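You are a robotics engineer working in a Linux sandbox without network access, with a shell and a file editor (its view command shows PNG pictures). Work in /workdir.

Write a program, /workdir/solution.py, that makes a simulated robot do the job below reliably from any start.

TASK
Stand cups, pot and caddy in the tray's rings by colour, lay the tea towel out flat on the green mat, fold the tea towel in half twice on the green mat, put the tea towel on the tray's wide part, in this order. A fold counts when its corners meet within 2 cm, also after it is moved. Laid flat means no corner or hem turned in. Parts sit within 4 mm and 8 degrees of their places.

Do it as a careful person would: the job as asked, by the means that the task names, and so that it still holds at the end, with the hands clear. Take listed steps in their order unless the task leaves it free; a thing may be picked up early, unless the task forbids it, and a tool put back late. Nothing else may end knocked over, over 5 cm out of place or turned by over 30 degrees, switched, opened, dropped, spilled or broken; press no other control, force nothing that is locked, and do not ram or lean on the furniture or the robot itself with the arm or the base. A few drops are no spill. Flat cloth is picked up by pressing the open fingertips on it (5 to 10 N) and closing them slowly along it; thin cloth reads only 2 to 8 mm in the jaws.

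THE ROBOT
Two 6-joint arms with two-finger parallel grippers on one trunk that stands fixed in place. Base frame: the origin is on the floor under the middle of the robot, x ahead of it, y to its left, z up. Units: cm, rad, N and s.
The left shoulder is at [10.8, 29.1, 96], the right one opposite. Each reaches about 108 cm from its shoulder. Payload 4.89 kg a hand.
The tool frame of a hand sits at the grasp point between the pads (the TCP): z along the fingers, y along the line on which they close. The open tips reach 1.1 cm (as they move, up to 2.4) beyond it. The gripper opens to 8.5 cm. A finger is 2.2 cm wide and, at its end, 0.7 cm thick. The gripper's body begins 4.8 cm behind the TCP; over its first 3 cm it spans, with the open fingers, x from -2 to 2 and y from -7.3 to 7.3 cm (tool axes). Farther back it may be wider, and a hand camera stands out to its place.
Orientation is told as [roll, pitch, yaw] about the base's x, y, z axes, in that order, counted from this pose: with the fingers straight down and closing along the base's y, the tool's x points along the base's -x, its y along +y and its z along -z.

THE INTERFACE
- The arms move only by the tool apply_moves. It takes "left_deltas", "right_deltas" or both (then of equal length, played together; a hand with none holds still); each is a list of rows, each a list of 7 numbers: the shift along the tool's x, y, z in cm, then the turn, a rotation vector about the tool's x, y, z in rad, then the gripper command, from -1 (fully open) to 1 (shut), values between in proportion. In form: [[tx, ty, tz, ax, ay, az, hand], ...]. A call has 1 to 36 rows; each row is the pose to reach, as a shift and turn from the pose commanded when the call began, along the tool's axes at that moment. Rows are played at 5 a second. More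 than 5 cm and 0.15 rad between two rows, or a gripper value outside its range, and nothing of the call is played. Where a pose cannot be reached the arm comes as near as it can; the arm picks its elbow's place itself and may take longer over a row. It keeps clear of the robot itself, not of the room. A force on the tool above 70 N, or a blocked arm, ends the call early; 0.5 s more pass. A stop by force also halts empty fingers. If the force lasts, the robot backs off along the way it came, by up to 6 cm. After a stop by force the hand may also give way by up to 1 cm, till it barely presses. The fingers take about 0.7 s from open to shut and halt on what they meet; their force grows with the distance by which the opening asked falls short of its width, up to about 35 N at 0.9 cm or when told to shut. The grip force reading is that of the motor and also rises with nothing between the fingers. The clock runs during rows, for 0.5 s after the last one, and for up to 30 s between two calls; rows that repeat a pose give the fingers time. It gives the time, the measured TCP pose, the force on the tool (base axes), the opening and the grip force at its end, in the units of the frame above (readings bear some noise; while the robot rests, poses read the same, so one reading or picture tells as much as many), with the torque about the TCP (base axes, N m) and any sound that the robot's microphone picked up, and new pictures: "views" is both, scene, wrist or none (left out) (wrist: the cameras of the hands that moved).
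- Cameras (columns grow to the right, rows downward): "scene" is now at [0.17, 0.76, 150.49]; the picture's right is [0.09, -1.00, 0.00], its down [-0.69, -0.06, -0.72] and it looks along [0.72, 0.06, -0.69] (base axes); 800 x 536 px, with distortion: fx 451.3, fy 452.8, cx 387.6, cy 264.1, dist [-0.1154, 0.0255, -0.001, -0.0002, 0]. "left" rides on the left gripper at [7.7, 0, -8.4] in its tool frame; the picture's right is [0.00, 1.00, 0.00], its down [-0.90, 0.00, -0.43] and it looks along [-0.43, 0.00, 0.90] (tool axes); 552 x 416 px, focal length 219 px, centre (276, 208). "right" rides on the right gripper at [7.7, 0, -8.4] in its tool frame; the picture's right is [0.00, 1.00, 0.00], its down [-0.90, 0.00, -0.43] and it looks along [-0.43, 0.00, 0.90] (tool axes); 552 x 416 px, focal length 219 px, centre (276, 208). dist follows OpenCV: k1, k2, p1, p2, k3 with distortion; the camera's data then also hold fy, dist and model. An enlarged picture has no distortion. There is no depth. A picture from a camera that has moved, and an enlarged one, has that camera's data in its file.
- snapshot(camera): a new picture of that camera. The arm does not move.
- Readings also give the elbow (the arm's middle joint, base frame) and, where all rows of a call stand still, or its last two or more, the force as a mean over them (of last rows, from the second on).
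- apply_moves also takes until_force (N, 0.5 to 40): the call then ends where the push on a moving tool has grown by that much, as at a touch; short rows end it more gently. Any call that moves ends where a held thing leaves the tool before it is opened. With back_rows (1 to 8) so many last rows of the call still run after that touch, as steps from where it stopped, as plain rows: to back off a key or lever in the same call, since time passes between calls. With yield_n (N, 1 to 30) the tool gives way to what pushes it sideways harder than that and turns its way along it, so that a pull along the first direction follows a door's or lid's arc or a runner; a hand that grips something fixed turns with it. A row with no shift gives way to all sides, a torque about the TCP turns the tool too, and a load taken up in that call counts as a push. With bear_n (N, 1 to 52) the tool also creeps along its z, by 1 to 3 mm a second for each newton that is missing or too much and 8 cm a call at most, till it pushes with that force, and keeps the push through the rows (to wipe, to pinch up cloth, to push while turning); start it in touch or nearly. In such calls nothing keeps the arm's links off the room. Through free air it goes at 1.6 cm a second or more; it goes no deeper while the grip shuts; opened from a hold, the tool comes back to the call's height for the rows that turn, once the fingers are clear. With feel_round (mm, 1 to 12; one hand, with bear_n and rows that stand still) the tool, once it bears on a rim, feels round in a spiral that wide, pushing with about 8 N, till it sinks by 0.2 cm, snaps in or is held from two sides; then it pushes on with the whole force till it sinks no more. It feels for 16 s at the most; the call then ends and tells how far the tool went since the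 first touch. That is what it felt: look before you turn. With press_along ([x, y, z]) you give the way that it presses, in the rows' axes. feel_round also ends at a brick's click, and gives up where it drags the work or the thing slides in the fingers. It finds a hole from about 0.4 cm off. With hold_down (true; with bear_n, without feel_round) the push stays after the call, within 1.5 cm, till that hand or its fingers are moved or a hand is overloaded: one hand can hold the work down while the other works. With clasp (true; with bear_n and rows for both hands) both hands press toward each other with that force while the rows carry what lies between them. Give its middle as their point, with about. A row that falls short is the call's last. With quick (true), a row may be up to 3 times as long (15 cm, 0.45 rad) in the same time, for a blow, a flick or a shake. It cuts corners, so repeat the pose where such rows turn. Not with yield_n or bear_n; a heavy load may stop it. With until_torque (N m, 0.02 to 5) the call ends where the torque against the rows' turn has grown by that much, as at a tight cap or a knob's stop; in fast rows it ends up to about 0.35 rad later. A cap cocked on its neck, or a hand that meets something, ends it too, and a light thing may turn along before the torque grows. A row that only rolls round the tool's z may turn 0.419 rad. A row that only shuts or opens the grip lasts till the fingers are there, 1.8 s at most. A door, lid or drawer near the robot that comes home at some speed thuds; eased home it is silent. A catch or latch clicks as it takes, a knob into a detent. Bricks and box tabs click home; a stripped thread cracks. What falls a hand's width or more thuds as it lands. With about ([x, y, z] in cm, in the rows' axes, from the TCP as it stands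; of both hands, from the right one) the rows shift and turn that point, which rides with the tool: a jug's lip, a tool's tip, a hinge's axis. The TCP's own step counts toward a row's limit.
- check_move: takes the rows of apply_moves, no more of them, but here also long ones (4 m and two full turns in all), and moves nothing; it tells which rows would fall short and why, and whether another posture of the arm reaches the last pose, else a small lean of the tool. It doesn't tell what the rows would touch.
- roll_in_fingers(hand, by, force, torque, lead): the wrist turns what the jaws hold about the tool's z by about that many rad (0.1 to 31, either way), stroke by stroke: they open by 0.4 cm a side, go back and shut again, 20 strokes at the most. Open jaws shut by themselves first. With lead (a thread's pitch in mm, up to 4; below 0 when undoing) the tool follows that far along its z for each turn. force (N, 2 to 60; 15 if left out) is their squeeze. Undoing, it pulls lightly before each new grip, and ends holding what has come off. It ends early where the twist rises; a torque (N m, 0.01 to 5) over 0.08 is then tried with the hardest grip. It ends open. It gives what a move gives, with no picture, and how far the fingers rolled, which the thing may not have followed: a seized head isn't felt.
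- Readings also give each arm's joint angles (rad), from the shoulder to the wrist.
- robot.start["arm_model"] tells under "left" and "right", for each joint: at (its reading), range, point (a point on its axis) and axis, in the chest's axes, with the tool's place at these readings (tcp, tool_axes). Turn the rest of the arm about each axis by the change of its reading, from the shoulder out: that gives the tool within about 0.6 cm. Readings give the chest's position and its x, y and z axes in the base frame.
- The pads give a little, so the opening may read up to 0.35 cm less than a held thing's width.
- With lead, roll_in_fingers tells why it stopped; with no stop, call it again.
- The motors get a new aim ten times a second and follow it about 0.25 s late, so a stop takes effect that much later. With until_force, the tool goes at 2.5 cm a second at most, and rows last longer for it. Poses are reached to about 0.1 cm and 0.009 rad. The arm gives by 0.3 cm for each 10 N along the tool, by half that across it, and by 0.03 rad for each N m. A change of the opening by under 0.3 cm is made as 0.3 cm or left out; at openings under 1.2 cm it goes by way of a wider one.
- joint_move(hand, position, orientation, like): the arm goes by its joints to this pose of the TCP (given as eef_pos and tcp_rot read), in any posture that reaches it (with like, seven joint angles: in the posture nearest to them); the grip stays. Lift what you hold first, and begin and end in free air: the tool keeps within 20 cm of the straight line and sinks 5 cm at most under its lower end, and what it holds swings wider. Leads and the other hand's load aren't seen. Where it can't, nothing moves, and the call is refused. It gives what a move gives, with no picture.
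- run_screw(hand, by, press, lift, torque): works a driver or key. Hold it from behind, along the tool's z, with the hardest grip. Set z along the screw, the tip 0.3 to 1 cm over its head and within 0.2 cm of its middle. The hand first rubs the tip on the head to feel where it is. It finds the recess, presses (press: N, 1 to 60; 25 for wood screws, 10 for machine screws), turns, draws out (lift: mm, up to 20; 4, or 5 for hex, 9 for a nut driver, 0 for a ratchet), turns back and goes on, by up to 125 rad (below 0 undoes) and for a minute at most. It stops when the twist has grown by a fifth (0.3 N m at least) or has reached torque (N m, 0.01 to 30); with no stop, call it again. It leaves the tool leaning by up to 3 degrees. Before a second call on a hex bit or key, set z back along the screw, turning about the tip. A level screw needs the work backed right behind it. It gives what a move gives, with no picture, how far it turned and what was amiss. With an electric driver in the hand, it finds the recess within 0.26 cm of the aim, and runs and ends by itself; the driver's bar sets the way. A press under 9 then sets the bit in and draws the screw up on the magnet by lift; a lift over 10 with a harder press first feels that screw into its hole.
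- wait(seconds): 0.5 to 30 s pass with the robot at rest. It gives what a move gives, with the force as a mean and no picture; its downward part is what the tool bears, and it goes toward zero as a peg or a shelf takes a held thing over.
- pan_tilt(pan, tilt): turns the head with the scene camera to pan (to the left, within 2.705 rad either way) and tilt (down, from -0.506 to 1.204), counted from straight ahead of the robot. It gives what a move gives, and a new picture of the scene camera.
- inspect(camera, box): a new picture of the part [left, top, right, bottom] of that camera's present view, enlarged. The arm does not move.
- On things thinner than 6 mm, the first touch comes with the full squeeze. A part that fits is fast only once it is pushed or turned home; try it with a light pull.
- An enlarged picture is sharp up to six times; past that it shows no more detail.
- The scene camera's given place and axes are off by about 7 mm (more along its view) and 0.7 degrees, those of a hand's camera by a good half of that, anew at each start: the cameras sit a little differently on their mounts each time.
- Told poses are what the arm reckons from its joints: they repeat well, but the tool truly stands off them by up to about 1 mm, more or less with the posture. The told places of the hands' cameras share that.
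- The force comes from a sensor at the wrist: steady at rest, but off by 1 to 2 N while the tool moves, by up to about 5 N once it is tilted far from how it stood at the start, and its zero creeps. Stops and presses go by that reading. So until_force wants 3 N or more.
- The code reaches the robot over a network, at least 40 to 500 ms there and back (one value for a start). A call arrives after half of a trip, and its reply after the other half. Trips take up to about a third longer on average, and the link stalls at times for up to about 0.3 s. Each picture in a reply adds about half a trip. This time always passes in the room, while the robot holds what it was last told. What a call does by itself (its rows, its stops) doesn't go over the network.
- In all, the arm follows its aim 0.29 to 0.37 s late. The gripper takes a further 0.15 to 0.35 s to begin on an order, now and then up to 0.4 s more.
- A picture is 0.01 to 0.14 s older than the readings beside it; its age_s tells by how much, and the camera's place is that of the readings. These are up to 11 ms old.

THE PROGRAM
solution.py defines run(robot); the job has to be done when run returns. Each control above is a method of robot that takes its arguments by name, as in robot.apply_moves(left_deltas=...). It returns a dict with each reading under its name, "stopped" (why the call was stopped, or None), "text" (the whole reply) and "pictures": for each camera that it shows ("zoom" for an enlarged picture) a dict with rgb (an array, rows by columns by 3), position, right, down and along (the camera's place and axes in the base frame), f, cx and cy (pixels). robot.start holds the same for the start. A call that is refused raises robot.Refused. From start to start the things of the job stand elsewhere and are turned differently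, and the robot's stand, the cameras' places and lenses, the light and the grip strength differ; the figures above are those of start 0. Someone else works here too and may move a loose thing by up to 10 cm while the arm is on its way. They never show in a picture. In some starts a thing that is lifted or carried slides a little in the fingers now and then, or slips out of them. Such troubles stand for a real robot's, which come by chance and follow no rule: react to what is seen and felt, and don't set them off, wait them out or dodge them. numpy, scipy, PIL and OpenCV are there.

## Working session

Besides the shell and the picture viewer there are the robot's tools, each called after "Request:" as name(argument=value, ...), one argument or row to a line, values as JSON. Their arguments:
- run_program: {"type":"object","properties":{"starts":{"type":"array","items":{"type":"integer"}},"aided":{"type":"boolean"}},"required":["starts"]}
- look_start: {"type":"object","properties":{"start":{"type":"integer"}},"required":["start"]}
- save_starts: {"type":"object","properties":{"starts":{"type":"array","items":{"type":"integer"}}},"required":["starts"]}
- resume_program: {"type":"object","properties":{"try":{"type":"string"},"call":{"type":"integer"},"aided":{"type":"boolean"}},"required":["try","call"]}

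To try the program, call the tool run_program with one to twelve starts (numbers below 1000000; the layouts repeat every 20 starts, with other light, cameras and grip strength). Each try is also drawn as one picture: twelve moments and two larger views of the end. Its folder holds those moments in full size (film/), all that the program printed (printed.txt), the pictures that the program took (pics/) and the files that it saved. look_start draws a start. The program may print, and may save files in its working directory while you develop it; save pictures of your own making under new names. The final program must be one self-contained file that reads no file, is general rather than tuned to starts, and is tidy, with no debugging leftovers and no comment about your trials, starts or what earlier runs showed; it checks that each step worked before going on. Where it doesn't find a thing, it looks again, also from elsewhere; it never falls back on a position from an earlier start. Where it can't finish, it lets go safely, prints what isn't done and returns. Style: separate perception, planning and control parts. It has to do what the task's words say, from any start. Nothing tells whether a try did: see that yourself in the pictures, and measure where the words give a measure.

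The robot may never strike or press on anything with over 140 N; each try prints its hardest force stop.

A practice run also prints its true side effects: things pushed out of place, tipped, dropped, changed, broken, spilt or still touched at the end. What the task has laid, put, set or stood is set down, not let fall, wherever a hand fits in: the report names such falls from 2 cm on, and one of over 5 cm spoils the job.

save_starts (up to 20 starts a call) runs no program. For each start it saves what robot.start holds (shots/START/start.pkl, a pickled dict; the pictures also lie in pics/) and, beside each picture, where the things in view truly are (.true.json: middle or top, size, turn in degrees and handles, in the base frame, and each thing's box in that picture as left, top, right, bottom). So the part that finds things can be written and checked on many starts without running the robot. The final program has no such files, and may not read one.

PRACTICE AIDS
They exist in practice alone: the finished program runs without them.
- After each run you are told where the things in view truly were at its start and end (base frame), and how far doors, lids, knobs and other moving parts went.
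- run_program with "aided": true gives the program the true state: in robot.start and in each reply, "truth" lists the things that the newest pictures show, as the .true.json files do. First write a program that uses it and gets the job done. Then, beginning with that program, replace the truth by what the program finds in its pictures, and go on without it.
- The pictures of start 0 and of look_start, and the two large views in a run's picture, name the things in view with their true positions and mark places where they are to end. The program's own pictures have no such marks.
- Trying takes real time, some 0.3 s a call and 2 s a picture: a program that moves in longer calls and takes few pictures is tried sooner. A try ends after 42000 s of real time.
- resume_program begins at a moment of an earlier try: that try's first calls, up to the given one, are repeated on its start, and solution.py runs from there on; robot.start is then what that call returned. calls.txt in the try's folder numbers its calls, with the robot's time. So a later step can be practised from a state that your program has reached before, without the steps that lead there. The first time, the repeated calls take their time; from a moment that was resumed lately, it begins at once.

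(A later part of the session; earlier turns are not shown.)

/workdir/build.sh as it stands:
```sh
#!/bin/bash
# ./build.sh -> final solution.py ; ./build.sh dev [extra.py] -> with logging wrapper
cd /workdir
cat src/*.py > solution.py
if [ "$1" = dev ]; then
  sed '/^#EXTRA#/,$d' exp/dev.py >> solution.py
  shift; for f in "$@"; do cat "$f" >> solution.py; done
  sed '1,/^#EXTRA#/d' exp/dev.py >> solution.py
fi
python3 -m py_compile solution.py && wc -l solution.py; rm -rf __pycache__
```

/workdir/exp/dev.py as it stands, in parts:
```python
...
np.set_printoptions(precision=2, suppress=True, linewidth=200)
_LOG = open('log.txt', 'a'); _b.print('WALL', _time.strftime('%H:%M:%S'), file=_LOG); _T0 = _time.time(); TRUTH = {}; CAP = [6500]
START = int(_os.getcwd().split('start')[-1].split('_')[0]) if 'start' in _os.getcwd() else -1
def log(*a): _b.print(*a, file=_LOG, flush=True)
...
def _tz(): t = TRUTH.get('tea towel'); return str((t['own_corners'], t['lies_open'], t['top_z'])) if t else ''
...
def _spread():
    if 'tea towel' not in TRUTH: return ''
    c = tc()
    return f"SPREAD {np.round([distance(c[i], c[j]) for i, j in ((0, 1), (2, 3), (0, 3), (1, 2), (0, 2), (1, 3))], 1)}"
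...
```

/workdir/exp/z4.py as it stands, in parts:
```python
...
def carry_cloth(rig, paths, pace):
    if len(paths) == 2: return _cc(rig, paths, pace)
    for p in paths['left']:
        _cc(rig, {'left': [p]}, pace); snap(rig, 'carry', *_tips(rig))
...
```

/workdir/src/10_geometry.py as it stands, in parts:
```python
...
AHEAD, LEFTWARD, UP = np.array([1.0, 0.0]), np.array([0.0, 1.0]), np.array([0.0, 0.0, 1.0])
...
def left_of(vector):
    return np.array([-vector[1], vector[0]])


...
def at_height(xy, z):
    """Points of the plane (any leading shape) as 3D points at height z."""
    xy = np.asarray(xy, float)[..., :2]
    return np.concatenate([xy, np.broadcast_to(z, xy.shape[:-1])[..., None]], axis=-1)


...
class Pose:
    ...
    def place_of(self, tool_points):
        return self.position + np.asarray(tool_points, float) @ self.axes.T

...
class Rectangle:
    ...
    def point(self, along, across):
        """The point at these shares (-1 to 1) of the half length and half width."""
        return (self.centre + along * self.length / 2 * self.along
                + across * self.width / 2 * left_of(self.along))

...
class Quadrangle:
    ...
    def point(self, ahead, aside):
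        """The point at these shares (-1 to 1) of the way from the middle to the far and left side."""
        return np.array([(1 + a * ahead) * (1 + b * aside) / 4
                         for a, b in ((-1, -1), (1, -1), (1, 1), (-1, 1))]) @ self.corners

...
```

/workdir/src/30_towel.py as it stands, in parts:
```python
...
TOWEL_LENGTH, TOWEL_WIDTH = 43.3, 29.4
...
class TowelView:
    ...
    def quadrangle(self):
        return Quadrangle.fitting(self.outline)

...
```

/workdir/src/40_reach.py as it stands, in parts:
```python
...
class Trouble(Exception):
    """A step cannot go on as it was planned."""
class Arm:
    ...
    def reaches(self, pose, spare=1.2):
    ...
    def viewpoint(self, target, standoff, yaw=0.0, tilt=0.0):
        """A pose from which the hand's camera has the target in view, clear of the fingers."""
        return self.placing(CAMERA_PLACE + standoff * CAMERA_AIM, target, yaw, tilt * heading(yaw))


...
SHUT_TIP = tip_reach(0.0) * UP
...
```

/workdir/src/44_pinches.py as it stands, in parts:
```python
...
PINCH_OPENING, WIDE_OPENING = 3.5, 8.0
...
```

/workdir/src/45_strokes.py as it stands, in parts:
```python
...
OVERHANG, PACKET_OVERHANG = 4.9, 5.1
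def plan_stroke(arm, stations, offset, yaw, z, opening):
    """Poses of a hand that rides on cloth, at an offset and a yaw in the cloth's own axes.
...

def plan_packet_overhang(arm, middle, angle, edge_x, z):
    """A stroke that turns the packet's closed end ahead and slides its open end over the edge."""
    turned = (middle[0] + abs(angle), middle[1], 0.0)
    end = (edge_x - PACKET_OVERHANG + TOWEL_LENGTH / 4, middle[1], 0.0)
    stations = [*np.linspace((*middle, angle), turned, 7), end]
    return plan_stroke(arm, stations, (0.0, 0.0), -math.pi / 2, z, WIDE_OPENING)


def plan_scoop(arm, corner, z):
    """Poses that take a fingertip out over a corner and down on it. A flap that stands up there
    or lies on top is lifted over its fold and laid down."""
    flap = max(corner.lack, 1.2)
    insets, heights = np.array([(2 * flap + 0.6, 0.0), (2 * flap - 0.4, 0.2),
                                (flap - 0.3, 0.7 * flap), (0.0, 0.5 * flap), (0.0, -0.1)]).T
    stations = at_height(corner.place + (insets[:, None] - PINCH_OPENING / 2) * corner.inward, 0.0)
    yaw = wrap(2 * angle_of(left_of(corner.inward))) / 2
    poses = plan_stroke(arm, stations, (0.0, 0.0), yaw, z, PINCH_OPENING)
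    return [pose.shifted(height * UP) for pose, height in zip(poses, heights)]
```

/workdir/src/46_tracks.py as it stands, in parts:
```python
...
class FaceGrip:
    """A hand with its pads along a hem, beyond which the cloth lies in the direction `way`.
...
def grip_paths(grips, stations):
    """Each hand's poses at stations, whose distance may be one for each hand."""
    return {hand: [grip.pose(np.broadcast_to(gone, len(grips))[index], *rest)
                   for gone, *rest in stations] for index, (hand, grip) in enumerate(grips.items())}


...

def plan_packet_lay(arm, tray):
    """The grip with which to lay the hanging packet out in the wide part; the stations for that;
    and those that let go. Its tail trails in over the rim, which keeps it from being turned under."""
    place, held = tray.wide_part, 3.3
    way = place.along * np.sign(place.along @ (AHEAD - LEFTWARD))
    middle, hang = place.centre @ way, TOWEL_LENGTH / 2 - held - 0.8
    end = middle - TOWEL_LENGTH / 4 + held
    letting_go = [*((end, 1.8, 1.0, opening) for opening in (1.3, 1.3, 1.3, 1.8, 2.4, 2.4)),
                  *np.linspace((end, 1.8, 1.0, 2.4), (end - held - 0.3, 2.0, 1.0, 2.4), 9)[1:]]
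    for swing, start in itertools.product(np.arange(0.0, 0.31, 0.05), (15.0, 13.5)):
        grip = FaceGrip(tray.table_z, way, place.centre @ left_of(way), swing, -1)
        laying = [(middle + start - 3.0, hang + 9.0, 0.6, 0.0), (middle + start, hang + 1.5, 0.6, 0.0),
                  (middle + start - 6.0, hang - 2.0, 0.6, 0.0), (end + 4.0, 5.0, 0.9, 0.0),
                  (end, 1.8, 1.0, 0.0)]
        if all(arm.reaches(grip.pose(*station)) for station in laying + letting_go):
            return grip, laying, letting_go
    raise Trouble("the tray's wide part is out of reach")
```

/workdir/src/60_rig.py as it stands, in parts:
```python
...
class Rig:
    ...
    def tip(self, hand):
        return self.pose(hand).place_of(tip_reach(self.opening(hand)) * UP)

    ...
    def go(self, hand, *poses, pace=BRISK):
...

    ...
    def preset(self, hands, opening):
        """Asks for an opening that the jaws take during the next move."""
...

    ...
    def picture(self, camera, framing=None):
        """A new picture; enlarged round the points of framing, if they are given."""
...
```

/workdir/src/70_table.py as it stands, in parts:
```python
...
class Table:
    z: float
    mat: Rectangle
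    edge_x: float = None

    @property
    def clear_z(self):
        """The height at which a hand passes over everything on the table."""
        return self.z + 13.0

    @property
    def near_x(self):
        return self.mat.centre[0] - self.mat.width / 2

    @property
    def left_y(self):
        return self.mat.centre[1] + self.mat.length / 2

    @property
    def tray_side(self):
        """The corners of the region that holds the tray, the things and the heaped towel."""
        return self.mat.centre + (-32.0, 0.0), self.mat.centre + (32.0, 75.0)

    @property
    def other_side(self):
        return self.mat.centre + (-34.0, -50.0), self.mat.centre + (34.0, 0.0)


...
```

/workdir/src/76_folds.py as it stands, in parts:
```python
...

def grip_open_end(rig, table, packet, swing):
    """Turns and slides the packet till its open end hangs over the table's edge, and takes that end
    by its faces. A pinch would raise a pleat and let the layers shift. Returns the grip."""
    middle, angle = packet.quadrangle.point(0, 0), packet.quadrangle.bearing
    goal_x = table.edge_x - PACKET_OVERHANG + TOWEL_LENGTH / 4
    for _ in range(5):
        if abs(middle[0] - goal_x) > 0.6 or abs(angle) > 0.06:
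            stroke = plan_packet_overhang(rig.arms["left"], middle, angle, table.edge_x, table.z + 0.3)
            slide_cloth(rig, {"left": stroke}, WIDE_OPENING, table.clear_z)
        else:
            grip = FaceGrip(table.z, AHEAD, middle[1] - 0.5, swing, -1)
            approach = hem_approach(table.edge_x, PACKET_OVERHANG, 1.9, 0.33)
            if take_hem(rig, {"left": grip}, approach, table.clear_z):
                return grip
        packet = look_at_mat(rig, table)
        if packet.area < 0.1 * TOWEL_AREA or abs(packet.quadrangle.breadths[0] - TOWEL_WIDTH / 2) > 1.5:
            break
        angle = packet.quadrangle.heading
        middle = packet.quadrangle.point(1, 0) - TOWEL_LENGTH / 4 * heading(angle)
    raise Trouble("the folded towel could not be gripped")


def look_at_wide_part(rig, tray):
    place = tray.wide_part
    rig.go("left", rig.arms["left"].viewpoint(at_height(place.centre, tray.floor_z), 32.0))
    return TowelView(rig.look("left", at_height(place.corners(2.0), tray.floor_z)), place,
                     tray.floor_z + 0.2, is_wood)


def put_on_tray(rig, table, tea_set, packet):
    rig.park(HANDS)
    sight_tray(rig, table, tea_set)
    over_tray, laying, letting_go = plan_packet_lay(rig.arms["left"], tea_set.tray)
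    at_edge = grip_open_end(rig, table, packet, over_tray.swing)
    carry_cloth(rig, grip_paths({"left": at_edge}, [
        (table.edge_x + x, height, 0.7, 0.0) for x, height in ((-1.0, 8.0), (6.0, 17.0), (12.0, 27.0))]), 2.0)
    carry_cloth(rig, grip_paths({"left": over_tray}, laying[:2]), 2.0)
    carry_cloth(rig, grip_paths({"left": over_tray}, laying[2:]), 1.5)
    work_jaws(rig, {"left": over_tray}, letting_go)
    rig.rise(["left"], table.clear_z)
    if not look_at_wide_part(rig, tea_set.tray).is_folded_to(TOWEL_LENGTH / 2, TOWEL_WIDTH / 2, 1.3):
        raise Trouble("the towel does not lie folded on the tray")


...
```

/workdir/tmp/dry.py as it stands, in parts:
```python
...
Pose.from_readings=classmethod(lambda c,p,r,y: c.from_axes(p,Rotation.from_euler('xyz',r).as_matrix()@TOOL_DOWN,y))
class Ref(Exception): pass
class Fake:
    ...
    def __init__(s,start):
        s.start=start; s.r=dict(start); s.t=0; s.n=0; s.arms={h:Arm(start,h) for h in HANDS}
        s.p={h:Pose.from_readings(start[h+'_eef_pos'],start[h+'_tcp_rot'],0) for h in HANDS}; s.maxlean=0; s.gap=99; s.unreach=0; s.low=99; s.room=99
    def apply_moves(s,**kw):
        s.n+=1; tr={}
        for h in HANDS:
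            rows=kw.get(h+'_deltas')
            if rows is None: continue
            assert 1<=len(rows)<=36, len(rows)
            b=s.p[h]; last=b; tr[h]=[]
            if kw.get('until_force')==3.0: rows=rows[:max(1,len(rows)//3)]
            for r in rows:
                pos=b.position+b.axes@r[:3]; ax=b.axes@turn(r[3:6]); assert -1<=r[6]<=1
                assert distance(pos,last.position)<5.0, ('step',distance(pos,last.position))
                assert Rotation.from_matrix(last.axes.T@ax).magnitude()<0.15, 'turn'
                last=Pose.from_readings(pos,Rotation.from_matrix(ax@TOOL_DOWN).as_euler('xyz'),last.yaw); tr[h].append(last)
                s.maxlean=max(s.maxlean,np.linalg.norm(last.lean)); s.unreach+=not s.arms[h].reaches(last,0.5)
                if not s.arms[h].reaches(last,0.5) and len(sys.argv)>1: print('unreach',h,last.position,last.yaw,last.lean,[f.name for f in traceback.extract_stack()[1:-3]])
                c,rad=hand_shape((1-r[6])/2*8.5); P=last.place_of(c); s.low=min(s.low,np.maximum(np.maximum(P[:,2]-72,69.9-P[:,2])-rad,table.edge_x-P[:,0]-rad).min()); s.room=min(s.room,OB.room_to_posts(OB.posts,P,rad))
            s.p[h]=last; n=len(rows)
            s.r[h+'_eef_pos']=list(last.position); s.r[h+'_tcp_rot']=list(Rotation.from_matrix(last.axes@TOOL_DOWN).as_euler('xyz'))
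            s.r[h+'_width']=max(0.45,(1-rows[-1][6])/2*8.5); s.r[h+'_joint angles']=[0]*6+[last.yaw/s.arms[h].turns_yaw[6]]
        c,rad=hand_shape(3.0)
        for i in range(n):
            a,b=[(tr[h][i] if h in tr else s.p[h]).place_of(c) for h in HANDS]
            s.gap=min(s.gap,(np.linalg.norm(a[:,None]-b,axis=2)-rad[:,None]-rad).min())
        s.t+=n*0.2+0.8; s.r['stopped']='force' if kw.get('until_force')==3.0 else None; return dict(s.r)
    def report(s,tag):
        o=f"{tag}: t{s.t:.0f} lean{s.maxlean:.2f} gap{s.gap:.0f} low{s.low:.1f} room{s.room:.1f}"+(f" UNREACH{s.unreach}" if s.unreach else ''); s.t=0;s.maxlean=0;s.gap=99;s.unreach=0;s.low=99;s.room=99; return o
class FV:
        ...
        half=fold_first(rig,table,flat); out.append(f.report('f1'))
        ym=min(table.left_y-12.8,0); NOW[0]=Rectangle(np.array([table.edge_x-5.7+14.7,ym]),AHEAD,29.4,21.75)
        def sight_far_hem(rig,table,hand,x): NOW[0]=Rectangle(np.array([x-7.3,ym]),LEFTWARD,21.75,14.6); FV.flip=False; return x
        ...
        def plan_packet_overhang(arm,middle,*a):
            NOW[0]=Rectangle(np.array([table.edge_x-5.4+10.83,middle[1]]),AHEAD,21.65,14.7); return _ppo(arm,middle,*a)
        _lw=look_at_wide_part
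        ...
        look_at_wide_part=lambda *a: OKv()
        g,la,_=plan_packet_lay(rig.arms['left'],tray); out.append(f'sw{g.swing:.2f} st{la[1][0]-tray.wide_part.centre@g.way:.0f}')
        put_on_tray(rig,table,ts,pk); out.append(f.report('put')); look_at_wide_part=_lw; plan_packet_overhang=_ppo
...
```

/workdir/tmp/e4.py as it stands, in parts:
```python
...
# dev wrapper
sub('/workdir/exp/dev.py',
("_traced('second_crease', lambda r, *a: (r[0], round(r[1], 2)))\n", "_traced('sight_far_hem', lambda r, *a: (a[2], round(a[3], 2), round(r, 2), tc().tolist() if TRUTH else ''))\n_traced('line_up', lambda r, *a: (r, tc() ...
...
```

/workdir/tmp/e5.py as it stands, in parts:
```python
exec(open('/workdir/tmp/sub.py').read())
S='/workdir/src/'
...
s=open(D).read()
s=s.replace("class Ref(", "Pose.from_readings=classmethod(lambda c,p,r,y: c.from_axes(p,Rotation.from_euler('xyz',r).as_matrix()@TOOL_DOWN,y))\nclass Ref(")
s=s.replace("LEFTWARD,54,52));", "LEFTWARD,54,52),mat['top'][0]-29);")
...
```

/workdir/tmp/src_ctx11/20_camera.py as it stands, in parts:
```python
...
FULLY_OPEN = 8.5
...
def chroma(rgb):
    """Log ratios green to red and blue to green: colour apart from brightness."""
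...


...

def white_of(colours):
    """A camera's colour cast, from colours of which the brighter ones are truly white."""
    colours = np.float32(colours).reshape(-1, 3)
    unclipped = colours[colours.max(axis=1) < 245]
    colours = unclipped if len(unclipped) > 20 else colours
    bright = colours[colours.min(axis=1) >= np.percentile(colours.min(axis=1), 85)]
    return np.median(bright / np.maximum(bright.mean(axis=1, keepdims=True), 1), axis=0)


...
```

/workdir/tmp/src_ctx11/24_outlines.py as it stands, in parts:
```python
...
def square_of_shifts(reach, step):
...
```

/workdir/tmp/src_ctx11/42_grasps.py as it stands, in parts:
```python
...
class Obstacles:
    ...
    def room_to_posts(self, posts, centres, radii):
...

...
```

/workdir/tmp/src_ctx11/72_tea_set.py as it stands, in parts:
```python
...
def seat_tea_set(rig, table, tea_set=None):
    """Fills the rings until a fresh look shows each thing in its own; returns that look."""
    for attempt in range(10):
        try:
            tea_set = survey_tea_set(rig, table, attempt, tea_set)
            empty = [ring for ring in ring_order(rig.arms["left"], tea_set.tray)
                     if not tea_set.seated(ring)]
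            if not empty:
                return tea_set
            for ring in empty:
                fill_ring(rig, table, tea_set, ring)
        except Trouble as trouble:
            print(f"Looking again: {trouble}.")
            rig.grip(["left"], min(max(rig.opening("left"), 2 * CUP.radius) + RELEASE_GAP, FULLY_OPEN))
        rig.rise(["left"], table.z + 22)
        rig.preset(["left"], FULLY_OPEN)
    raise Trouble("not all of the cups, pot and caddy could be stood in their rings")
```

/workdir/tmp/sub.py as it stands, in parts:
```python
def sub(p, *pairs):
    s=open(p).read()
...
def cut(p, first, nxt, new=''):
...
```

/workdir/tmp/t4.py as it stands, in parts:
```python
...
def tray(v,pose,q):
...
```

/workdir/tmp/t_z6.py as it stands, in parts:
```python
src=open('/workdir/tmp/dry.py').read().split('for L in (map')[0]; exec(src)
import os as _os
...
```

```bash
cd /workdir; python3 - <<'E'
exec(open('tmp/sub.py').read())
cut('src/46_tracks.py','def plan_packet_lay',None,'''def plan_packet_lay(arm, tray, farthest_x):
    """The grip with which to lay the hanging packet out in the wide part; the stations for that;
    and those that let go. Its tail is drawn along as it lands, so that it isn't turned under."""
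    place = tray.wide_part
    way = place.along * np.sign(place.along @ (AHEAD - LEFTWARD))
    middle, hang = place.centre @ way, TOWEL_LENGTH / 2 - 4.1
    last = middle - TOWEL_LENGTH / 4 + 3.9
    letting_go = [*((last, 1.8, 1.0, opening) for opening in (1.3, 1.3, 1.3, 1.8, 2.4, 2.4)),
                  *np.linspace((last, 1.8, 1.0, 2.4), (last - 3.6, 2.0, 1.0, 2.4), 9)[1:]]
    for swing, beyond in itertools.product(np.arange(0.0, 0.31, 0.05), np.arange(11.5, 6.0, -0.25)):
        grip, first = FaceGrip(tray.table_z, way, place.centre @ left_of(way), swing, -1), middle + beyond
        laying = [(*station, 0.0) for station in (
            (middle, hang + 9.5, 0.6), (first, hang + 4.0, 0.6), (first, hang + 1.8, 0.6),
            (first - 7.0, hang - 0.6, 0.6), (last + 0.35 * (first - last), 0.62 * hang, 0.8),
            (last + 1.5, 5.0, 1.0), (last, 1.8, 1.0))]
        if all(arm.reaches(pose) and pose.place_of(SHUT_TIP)[0] < farthest_x
               for pose in itertools.starmap(grip.pose, laying + letting_go)):
            return grip, laying, letting_go
    raise Trouble("the tray's wide part is out of reach")
''')
cut('src/45_strokes.py','def plan_packet_overhang','def plan_scoop','''def plan_packet_overhang(arm, middle, angle, edge_x, z):
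    """A stroke that turns the packet's open end ahead and slides its closed end over the edge."""
    turned = (middle[0] + abs(angle), middle[1], 0.0)
    end = (edge_x - PACKET_OVERHANG + TOWEL_LENGTH / 4 - 0.2 * abs(angle), middle[1], 0.0)
    stations = [*np.linspace((*middle, angle), turned, 7), end]
    return plan_stroke(arm, stations, (0.0, 0.0), math.pi / 2, z, WIDE_OPENING)


''')
cut('src/76_folds.py','def grip_open_end','    goal_x = table','''def grip_closed_end(rig, table, packet, swing):
    """Turns and slides the packet till its closed end hangs over the table's edge, and takes that
    end by its faces. A pinch would raise a pleat and let the layers shift. Returns the grip."""
    middle, angle = packet.quadrangle.point(0, 0), packet.quadrangle.bearing - math.pi
''')
sub('src/76_folds.py',('abs(middle[0] - goal_x) > 0.6 or abs(angle) > 0.06','abs(middle[0] - goal_x) > 0.7 or abs(angle) > 0.06'),
('middle[1] - 0.5, swing','middle[1], swing'),('grip_open_end(rig','grip_closed_end(rig'),
('plan_packet_lay(rig.arms["left"], tea_set.tray)','plan_packet_lay(rig.arms["left"], tea_set.tray, table.farthest_x)'),
('''    carry_cloth(rig, grip_paths({"left": over_tray}, laying[:2]), 2.0)
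    carry_cloth(rig, grip_paths({"left": over_tray}, laying[2:]), 1.5)
''','''    for stations, pace in ((laying[:1], 2.0), (laying[1:3], 1.5), (laying[3:], 1.2)):
        carry_cloth(rig, grip_paths({"left": over_tray}, stations), pace)
'''),
('''    rig.go("left", rig.arms["left"].viewpoint(at_height(place.centre, tray.floor_z), 32.0))''','''    rig.preset(["left"], FULLY_OPEN)
    rig.go("left", rig.arms["left"].viewpoint(at_height(place.centre, tray.floor_z), 38.0))'''),
('tray.floor_z + 0.2, is_wood)','tray.floor_z + 0.2, is_brownish)'))
sub('src/20_camera.py',('def white_of','''def is_brownish(rgb):
    return chroma(rgb)[1] < -0.1


def white_of'''))
sub('src/70_table.py',('''    @property
    def left_y''','''    @property
    def farthest_x(self):
        """How far ahead a raised hand may go: the window sill juts out over the table's back."""
        return self.mat.centre[0] + self.mat.width / 2 - 3.0

    @property
    def left_y'''))
sub('exp/dev.py',('grip_open_end','grip_closed_end'),('CAP = [6500]','CAP = [7000]'))
sub('tmp/dry.py',("plan_packet_lay(rig.arms['left'],tray)","plan_packet_lay(rig.arms['left'],tray,table.farthest_x)"),('table.edge_x-5.7+14.7','table.edge_x-OVERHANG+14.7'),('table.edge_x-5.4+10.83','table.edge_x-PACKET_OVERHANG+10.83'),
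("s.room=min(s.room,OB.room_to_posts(OB.posts,P,rad))","s.room=min(s.room,OB.room_to_posts(OB.posts,P,rad)); s.sill=min(s.sill,sill_room(P,rad))"),
("s.low=99; s.room=99\n","s.low=99; s.room=99; s.sill=99\n"),("room{s.room:.1f}\"","room{s.room:.1f} sill{s.sill:.1f}\""),("s.room=99; return o","s.room=99; s.sill=99; return o"),
("class Ref(","""def sill_room(P,rad):
    mx,my=table.mat.centre
    d=np.stack([np.maximum(mx+24.7-P[:,0],0),np.maximum(P[:,1]-my-60.5,0),np.maximum(np.abs(P[:,2]-97)-2.2,0)],1)
    return min((np.linalg.norm(d,axis=1)-rad).min(),(mx+30-P[:,0]-rad).min())
class Ref("""))
E
python3 tmp/dry.py; cat src/72_tea_set.py src/42_grasps.py
```

```text
0 | [ 89.  -15.2] | f1: t51 lean0.88 gap3 low0.3 room23.0 sill11.5 | f2: t59 lean1.16 gap6 low0.1 room22.1 sill13.3 | sw0.00 st12 | put: t67 lean1.24 gap36 low0.7 room9.5 sill6.8
1 | [ 79.  -15.2] | f1: t49 lean0.60 gap3 low0.3 room13.0 sill8.3 | f2: t59 lean1.16 gap6 low0.1 room3.6 sill13.3 | sw0.05 st12 | put: t69 lean1.24 gap33 low0.7 room3.4 sill7.2
2 | [ 84.  -15.2] | f1: t50 lean0.60 gap3 low0.3 room21.1 sill9.6 | f2: t59 lean1.16 gap6 low0.1 room5.9 sill13.3 | sw0.20 st12 | put: t68 lean1.25 gap33 low0.7 room1.4 sill8.7
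3 | [ 79.  -15.2] | f1: t49 lean0.60 gap3 low0.3 room14.1 sill8.3 | f2: t59 lean1.16 gap6 low0.1 room5.5 sill13.3 | sw0.00 st12 | put: t68 lean1.24 gap34 low0.7 room4.1 sill1.5
4 | [ 89.  -15.2] | f1: t51 lean0.88 gap3 low0.3 room19.5 sill11.5 | f2: t59 lean1.16 gap6 low0.1 room4.1 sill13.3 | sw0.00 st12 | put: t67 lean1.24 gap36 low0.7 room4.1 sill5.0
5 | [ 84.  -20.2] | f1: t50 lean0.60 gap3 low0.3 room16.8 sill8.3 | f2: t59 lean1.16 gap6 low0.1 room4.7 sill13.3 | sw0.05 st12 | put: t68 lean1.24 gap29 low0.7 room3.4 sill8.3
6 | [ 84.  -20.2] | f1: t50 lean0.60 gap3 low0.3 room17.2 sill8.3 | f2: t59 lean1.16 gap6 low0.1 room4.2 sill13.3 | sw0.10 st12 | put: t68 lean1.24 gap29 low0.7 room2.8 sill9.7
7 | [ 84.  -20.2] | f1: t50 lean0.60 gap3 low0.3 room16.9 sill8.3 | f2: t59 lean1.16 gap6 low0.1 room5.6 sill13.3 | sw0.15 st12 | put: t68 lean1.24 gap28 low0.7 room2.1 sill7.7
8 | [ 84.  -15.2] | f1: t50 lean0.60 gap3 low0.3 room21.3 sill9.6 | f2: t59 lean1.16 gap6 low0.1 room6.0 sill13.3 | sw0.25 st12 | put: t69 lean1.25 gap32 low0.7 room0.8 sill8.8
9 | [ 84.  -10.2] | f1: t50 lean0.60 gap2 low0.3 room20.7 sill11.5 | f2: t59 lean1.16 gap6 low0.1 room8.0 sill13.3 | sw0.20 st12 | put: t69 lean1.25 gap34 low0.7 room1.4 sill9.3
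10 | [ 84.  -10.2] | f1: t50 lean0.60 gap2 low0.3 room18.4 sill11.5 | f2: t59 lean1.16 gap6 low0.1 room7.3 sill13.3 | sw0.15 st12 | put: t69 lean1.24 gap34 low0.7 room2.1 sill11.8
11 | [ 79.  -15.2] | f1: t49 lean0.60 gap3 low0.3 room14.0 sill8.3 | f2: t59 lean1.16 gap6 low0.1 room6.3 sill13.3 | sw0.10 st12 | put: t69 lean1.24 gap33 low0.7 room2.8 sill5.1
12 | [ 84.  -15.2] | f1: t50 lean0.60 gap3 low0.3 room22.7 sill9.6 | f2: t59 lean1.16 gap6 low0.1 room19.4 sill13.3 | sw0.00 st12 | put: t68 lean1.24 gap35 low0.7 room9.5 sill16.0
13 | [ 84.  -15.2] | f1: t50 lean0.60 gap3 low0.3 room18.8 sill9.6 | f2: t59 lean1.16 gap6 low0.1 room3.8 sill13.3 | sw0.15 st12 | put: t68 lean1.24 gap33 low0.7 room2.1 sill10.2
14 | [ 84.  -20.2] | f1: t50 lean0.60 gap3 low0.3 room28.9 sill8.3 | f2: t59 lean1.16 gap6 low0.1 room25.0 sill13.3 | sw0.00 st12 | put: t68 lean1.24 gap30 low0.7 room9.5 sill10.7
15 | [ 84.  -25.2] | f1: t50 lean0.60 gap4 low0.3 room13.6 sill8.3 | f2: t60 lean1.16 gap6 low0.1 room4.0 sill13.2 | sw0.00 st12 | put: t68 lean1.24 gap25 low0.7 room4.1 sill9.2
16 | [ 79.  -15.2] | f1: t49 lean0.60 gap3 low0.3 room15.0 sill8.3 | f2: t59 lean1.16 gap6 low0.1 room6.4 sill13.3 | sw0.00 st9 | put: t67 lean1.24 gap34 low0.7 room4.1 sill1.3
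17 | [ 84.  -25.2] | f1: t50 lean0.60 gap4 low0.3 room25.8 sill8.3 | f2: t60 lean1.16 gap6 low0.1 room22.7 sill13.2 | sw0.00 st11 | put: t67 lean1.24 gap25 low0.7 room9.5 sill1.5
18 | [ 84.  -20.2] | f1: t50 lean0.60 gap3 low0.3 room16.9 sill8.3 | f2: t59 lean1.16 gap6 low0.1 room5.6 sill13.3 | sw0.20 st12 | put: t69 lean1.25 gap28 low0.7 room1.4 sill8.0
19 | [ 79.  -15.2] | f1: t49 lean0.60 gap3 low0.3 room13.1 sill8.3 | f2: t59 lean1.16 gap6 low0.1 room3.5 sill13.3 | sw0.00 st12 | put: t69 lean1.24 gap34 low0.7 room4.1 sill7.9


# ======================================================================================
# The job: cups, pot and caddy into their rings
# ======================================================================================

@dataclass
class TeaSet:
    """The tray, the kind that each ring is meant for, and the things that were found."""
    tray: Tray
    kinds: list
    things: list
    towel_spots: np.ndarray

    def seated(self, ring):
        return next((thing for thing in self.things if thing.kind is self.kinds[ring]
                     and distance(thing.foot[:2], self.tray.seat(ring)[:2]) < 0.45), None)

    @property
    def loose(self):
        seated = [self.seated(ring) for ring in range(4)]
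        return [thing for thing in self.things if thing not in seated]

    def obstacles_for(self, thing):
        return Obstacles(self.tray, [other for other in self.things if other is not thing],
                         self.towel_spots)


def view_tray_side(rig, table, variant):
    """Views of the tray's side of the table from the head and from two places of the left hand."""
    low, high = table.tray_side
    middle = at_height([(low[0] + high[0]) / 2, table.left_y + 12], table.z)
    swing = 0.35 * (0, 1, -1)[variant % 3]
    rig.park(["left"])
    views = [rig.look("scene", at_height(list(itertools.product(
        (low[0] + 4, high[0] - 2), (table.left_y - 12, table.left_y + 42))), table.z))]
    for aside, yaw in ((8.0, swing - 0.5), (-8.0, swing + 0.5)):
        rig.go("left", rig.arms["left"].viewpoint(middle + (0, aside, 0), 38.0, yaw, 0.15))
        views.append(rig.look("left"))
    return views


def survey_tea_set(rig, table, variant, known=None):
    """Finds the tray and the things. Rings that things hide keep the kinds known before."""
    views = view_tray_side(rig, table, variant)
    tray, fit = refine_tray(views, known.tray, known.things) if known else (None, 0.0)
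    tray = tray if fit > 0.5 else find_tray(views, *table.tray_side, table.z)
    kinds = tray and (known.kinds if known else ring_kinds(views, tray))
    if not kinds:
        raise Trouble("the tray and its rings were not found")
    return TeaSet(tray, kinds, find_things(views, *table.tray_side, tray),
                  stripe_spots(views[0], *table.tray_side, table.z + 2.0))


def holds_thing(rig, kind):
    return rig.asked["left"] + 0.15 < rig.opening("left") < 2 * kind.radius + 0.2


def pick_up(rig, thing, grasp, table):
    """Looks at the thing from close by, grips it and lifts it to the carrying height."""
    width, rise = 2 * thing.kind.radius, (table.z + CARRY_HEIGHT - thing.foot[2]) * UP
    rig.preset(["left"], width + PICK_GAP)
    rig.go("left", grasp.pose(thing.foot + rise))
    view = rig.look("left")
    seen = refine_thing([view], thing, 1.0)
    if seen.score < 0.25 or colour_share([view], thing.kind, seen.foot[None])[0] < 0.15:
        raise Trouble(f"the {thing.kind.name} is no longer where it was")
    thing.foot = seen.foot
    if rig.go_until_touch("left", grasp.pose(thing.foot + 5.0 * UP), grasp.pose(thing.foot),
                          pace=0.5, force=6.0):
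        raise Trouble(f"the fingers met something above the {thing.kind.name}")
    rig.grip(["left"], width - SQUEEZE)
    if not holds_thing(rig, thing.kind):
        raise Trouble(f"the {thing.kind.name} is not between the fingers")
    rig.go("left", grasp.pose(thing.foot + rise), pace=2.0)


def sight_ring(rig, tea_set, thing, grasp):
    """Updates the tray's pose from the hand's camera; returns the held foot in tool axes."""
    view, pose = rig.look("left"), rig.pose("left")
    meant = Thing(thing.kind, pose.place_of(grasp.foot_in_hand))
    held = refine_thing([view], meant, 1.3, np.array([pose.axes[:, 1], UP]))
    held = held if held.score > 0.5 else meant
    others = [other for other in tea_set.things if other is not thing]
    tray, fit = refine_tray([view], tea_set.tray, others + [held], reach=0.6)
    if fit < 0.35:
        raise Trouble("the tray is no longer where it was")
    tea_set.tray = tray
    return (held.foot - pose.position) @ pose.axes


def lower_into_ring(rig, tea_set, thing, ring, grasp):
    """Steers the held thing over its ring by sight and lowers it till it stands on the floor."""
    def over_seat(height):
        return grasp.holding(in_hand, tea_set.tray.seat(ring) + height * UP)

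    def on_floor():
        return rig.pose("left").place_of(in_hand)[2] < tea_set.tray.floor_z + 0.35

    in_hand = grasp.foot_in_hand
    rig.go("left", over_seat(CARRY_HEIGHT - Tray.FLOOR), pace=STEADY)
    in_hand = sight_ring(rig, tea_set, thing, grasp)
    for _ in range(2):
        rig.go("left", over_seat(1.9), pace=1.5)
        in_hand = sight_ring(rig, tea_set, thing, grasp)
        rig.go_until_touch("left", over_seat(1.3), over_seat(-0.7), pace=0.2)
        if not on_floor():
            rig.feel_for_hole("left")
        if on_floor() and holds_thing(rig, thing.kind):
            return tea_set.tray.seat(ring)
    raise Trouble(f"the {thing.kind.name} does not go into its ring")


def let_go_of(rig, kind):
    rig.grip(["left"], 2 * kind.radius + RELEASE_GAP)
    rig.go("left", rig.pose("left").shifted((CARRY_HEIGHT - Tray.FLOOR) * UP), pace=2.0)


def put_back(rig, thing, grasp, table):
    above = grasp.pose(at_height(thing.foot, table.z + CARRY_HEIGHT))
    rig.rise(["left"], above.position[2])
    rig.go("left", above, pace=STEADY)
    rig.go_until_touch("left", grasp.pose(thing.foot - 0.5 * UP), pace=0.4)
    let_go_of(rig, thing.kind)


def fill_ring(rig, table, tea_set, ring):
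    """Brings the handiest loose thing of the ring's kind into the ring."""
    kind, arm = tea_set.kinds[ring], rig.arms["left"]
    plans = [(*plan_carry(arm, thing, tea_set.tray.seat(ring), tea_set.obstacles_for(thing)), thing)
             for thing in tea_set.loose if thing.kind is kind]
    cost, at_pick, at_ring, thing = min(plans, key=lambda plan: plan[0], default=(math.inf,) * 4)
    if cost == math.inf:
        raise Trouble(f"no {kind.name} was found within reach")
    pick_up(rig, thing, at_pick, table)
    try:
        thing.foot = lower_into_ring(rig, tea_set, thing, ring, at_ring)
    except Trouble:
        if holds_thing(rig, kind):
            put_back(rig, thing, at_pick, table)
        raise
    let_go_of(rig, kind)


def seat_tea_set(rig, table, tea_set=None):
    """Fills the rings until a fresh look shows each thing in its own; returns that look."""
    for attempt in range(10):
        try:
            tea_set = survey_tea_set(rig, table, attempt, tea_set)
            empty = [ring for ring in ring_order(rig.arms["left"], tea_set.tray)
                     if not tea_set.seated(ring)]
            if not empty:
                return tea_set
            for ring in empty:
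                fill_ring(rig, table, tea_set, ring)
        except Trouble as trouble:
            print(f"Looking again: {trouble}.")
            rig.grip(["left"], min(max(rig.opening("left"), 2 * CUP.radius) + RELEASE_GAP, FULLY_OPEN))
        rig.rise(["left"], table.z + 22)
        rig.preset(["left"], FULLY_OPEN)
    raise Trouble("not all of the cups, pot and caddy could be stood in their rings")


# ======================================================================================
# Planning: how to hold a round thing on its way to a ring
# ======================================================================================

PAD_POINT = np.array([0.0, 0.0, 0.9])
CARRY_HEIGHT = 7.2
PICK_GAP, RELEASE_GAP, SQUEEZE = 1.6, 0.6, 0.7


@dataclass
class Grasp:
    """Jaws round an upright thing, leaned about their closing line so that it stays upright."""
    yaw: float
    lean: float
    lift: float = 0.0

    @property
    def foot_in_hand(self):
        """Where the thing's foot is meant to be, in tool axes."""
        sine, cosine = math.sin(self.lean), math.cos(self.lean)
        height = 1.95 + self.lift + cosine + FINGER_HALF_WIDTH * abs(sine)
        return PAD_POINT + height * np.array([sine, 0.0, cosine])

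    def holding(self, tool_point, place):
        return Pose.placing(tool_point, place, self.yaw, self.lean * heading(self.yaw))

    def pose(self, foot):
        return self.holding(self.foot_in_hand, foot)


class Obstacles:
    """What stands on the table: the tray, upright things and the heaped towel."""

    def __init__(self, tray, things, towel_spots):
        self.tray = tray
        self.posts = np.array([[*thing.foot[:2], thing.kind.radius, thing.foot[2] + thing.kind.height]
                               for thing in things]).reshape(-1, 4)
        self.soft_posts = np.array([[*spot, 1.5, tray.table_z + 5.0]
                                    for spot in towel_spots]).reshape(-1, 4)

    @staticmethod
    def room(aside, above):
        return np.hypot(np.maximum(aside, 0), np.maximum(above, 0)) + np.minimum(
            np.maximum(aside, above), 0)

    def room_to_posts(self, posts, centres, radii):
        aside = np.linalg.norm(centres[:, None, :2] - posts[:, :2], axis=2) - posts[:, 2]
        room = self.room(aside, centres[:, 2:] - posts[:, 3]) - radii[:, None]
        return room.min(initial=math.inf)

    def leave_room_for(self, pinch):
        """Whether a hand that pinches cloth is clear of the things and of the tray's walls."""
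        centres, radii = hand_shape(pinch.opening)
        room = max(-self.tray.footprint.margin(pinch.spot), self.tray.wide_part.margin(pinch.spot))
        return (room > pinch.opening / 2 + 1.3
                and self.room_to_posts(self.posts, pinch.pose.place_of(centres), radii) > 0.5)

    def crowding(self, pose, shape):
        """A cost for how near the hand comes to anything; infinite where it would touch."""
        centres, radii = pose.place_of(shape[0]), shape[1]
        heights = centres[:, 2] - self.tray.table_z
        to_tray = self.room(-self.tray.footprint.margin(centres), heights - Tray.HEIGHT)
        to_things = self.room_to_posts(self.posts, centres, radii)
        to_flats = (np.minimum(to_tray, heights) - radii).min()
        if min(to_things, to_flats) < 0.25:
            return math.inf
        return (0.5 / min(to_things, 1.8) + 0.1 / min(to_flats, 0.6)
                + 0.15 * max(0.0, -self.room_to_posts(self.soft_posts, centres, radii)))


def plan_carry(arm, thing, goal, obstacles):
    """The cheapest way to bring a thing to a goal: cost, grasp at its place, grasp at the goal."""
    def options(foot, gap, lean, lift):
        shape = hand_shape(2 * thing.kind.radius + gap)
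        rise = (obstacles.tray.table_z + CARRY_HEIGHT - foot[2]) * UP
        for yaw in np.arange(-3.2, 3.2, 0.16):
            grasp = Grasp(yaw, lean, lift)
            pose = grasp.pose(foot)
            if arm.reaches(pose.shifted(rise), 1.5) and arm.reaches(pose, 1.5):
                cost = obstacles.crowding(pose, shape) + 0.04 * abs(yaw)
                if cost < math.inf:
                    yield cost, grasp

    best = (math.inf, None, None)
    for lean, lift in sorted(itertools.product(np.arange(-0.9, 0.91, 0.1), (0.0, 0.6)),
                             key=lambda pair: abs(pair[0])):
        extra = 1.2 * lean ** 2 + 0.5 * lift
        if extra < best[0]:
            ends = itertools.product(options(thing.foot, PICK_GAP, lean, lift),
                                     options(goal, RELEASE_GAP, lean, lift))
            plans = [(extra + a + b + 0.06 * abs(pick.yaw - place.yaw), pick, place)
                     for (a, pick), (b, place) in ends]
            best = min(plans + [best], key=lambda plan: plan[0])
    return best


def ring_order(arm, tray):
    """The rings along their row from the far end on, so that the hand needn't reach over any."""
    far_first = distance(tray.seat(0), arm.base) > distance(tray.seat(3), arm.base)
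    return (0, 1, 2, 3) if far_first else (3, 2, 1, 0)
```

```bash
cd /workdir
cat > exp/z7.py <<'E'
def snap(rig, tag, c, r=14, z=74.0):
    rig.picture('scene', at_height(c + square_of_shifts(r, 2 * r)[:, :2], z)); log('SNAP', tag, _tz(), _spread())
_th = take_hem
def take_hem(rig, grips, *a):
    r = _th(rig, grips, *a); snap(rig, 'jaws', np.mean([rig.tip(h)[:2] for h in grips], axis=0) + (5, 0)); return r
E
./build.sh dev exp/z7.py; cat tmp/st.sh
```

```text
2660 solution.py
#!/bin/bash
# st.sh RUN: towel-stage summary
python3 - "$@" <<'P'
import sys,re
L=open(f'/workdir/runs/{sys.argv[1]}/log.txt').read().split('\n'); on=False; real=0; act=''
for l in L:
    m=re.match(r'\s*\d+ real +(\d+)',l)
    if m: real=int(m[1])
    if 'VARIANT' in l: print(l)
    if 'STAGE fold_onto_tray' in l: on=True
    if not on: continue
    m=re.match(r'STAGE (fetch|spread|slide|fold_f|fold_s|tow|free)',l)
    if m: act+=m[1]+' '
    if '> plan_lift' in l: act+='lift '
    if '> plan_squaring' in l: act+='square '
    m=re.search(r'> plan_spread .*array\(\[ ?(-?1)',l)
    if m: act+='way'+m[1]+' '
    m=re.search(r'> pull_taut ([\d.]+)',l)
    if m: act+='span%.1f '%float(m[1])
    if l.startswith('PRINT'): act+='!'+l.split(': ',1)[-1][:38]+'! '
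    m=re.search(r'> look_at_\w+ (top\d+) area (\d+) (.*)SPREAD(.*)',l)
    if m:
        a=int(m[2]); det=re.sub(r'(\.\d)\d',r'\1',m[3]) if a>1000 or 'fold' in act or 'tow' in act else ''
        print(real,act,m[1],a,re.sub(' +',' ',det+(m[4] if 'fold' in act or 'tow' in act or a>1240 else ''))); act=''
P
```

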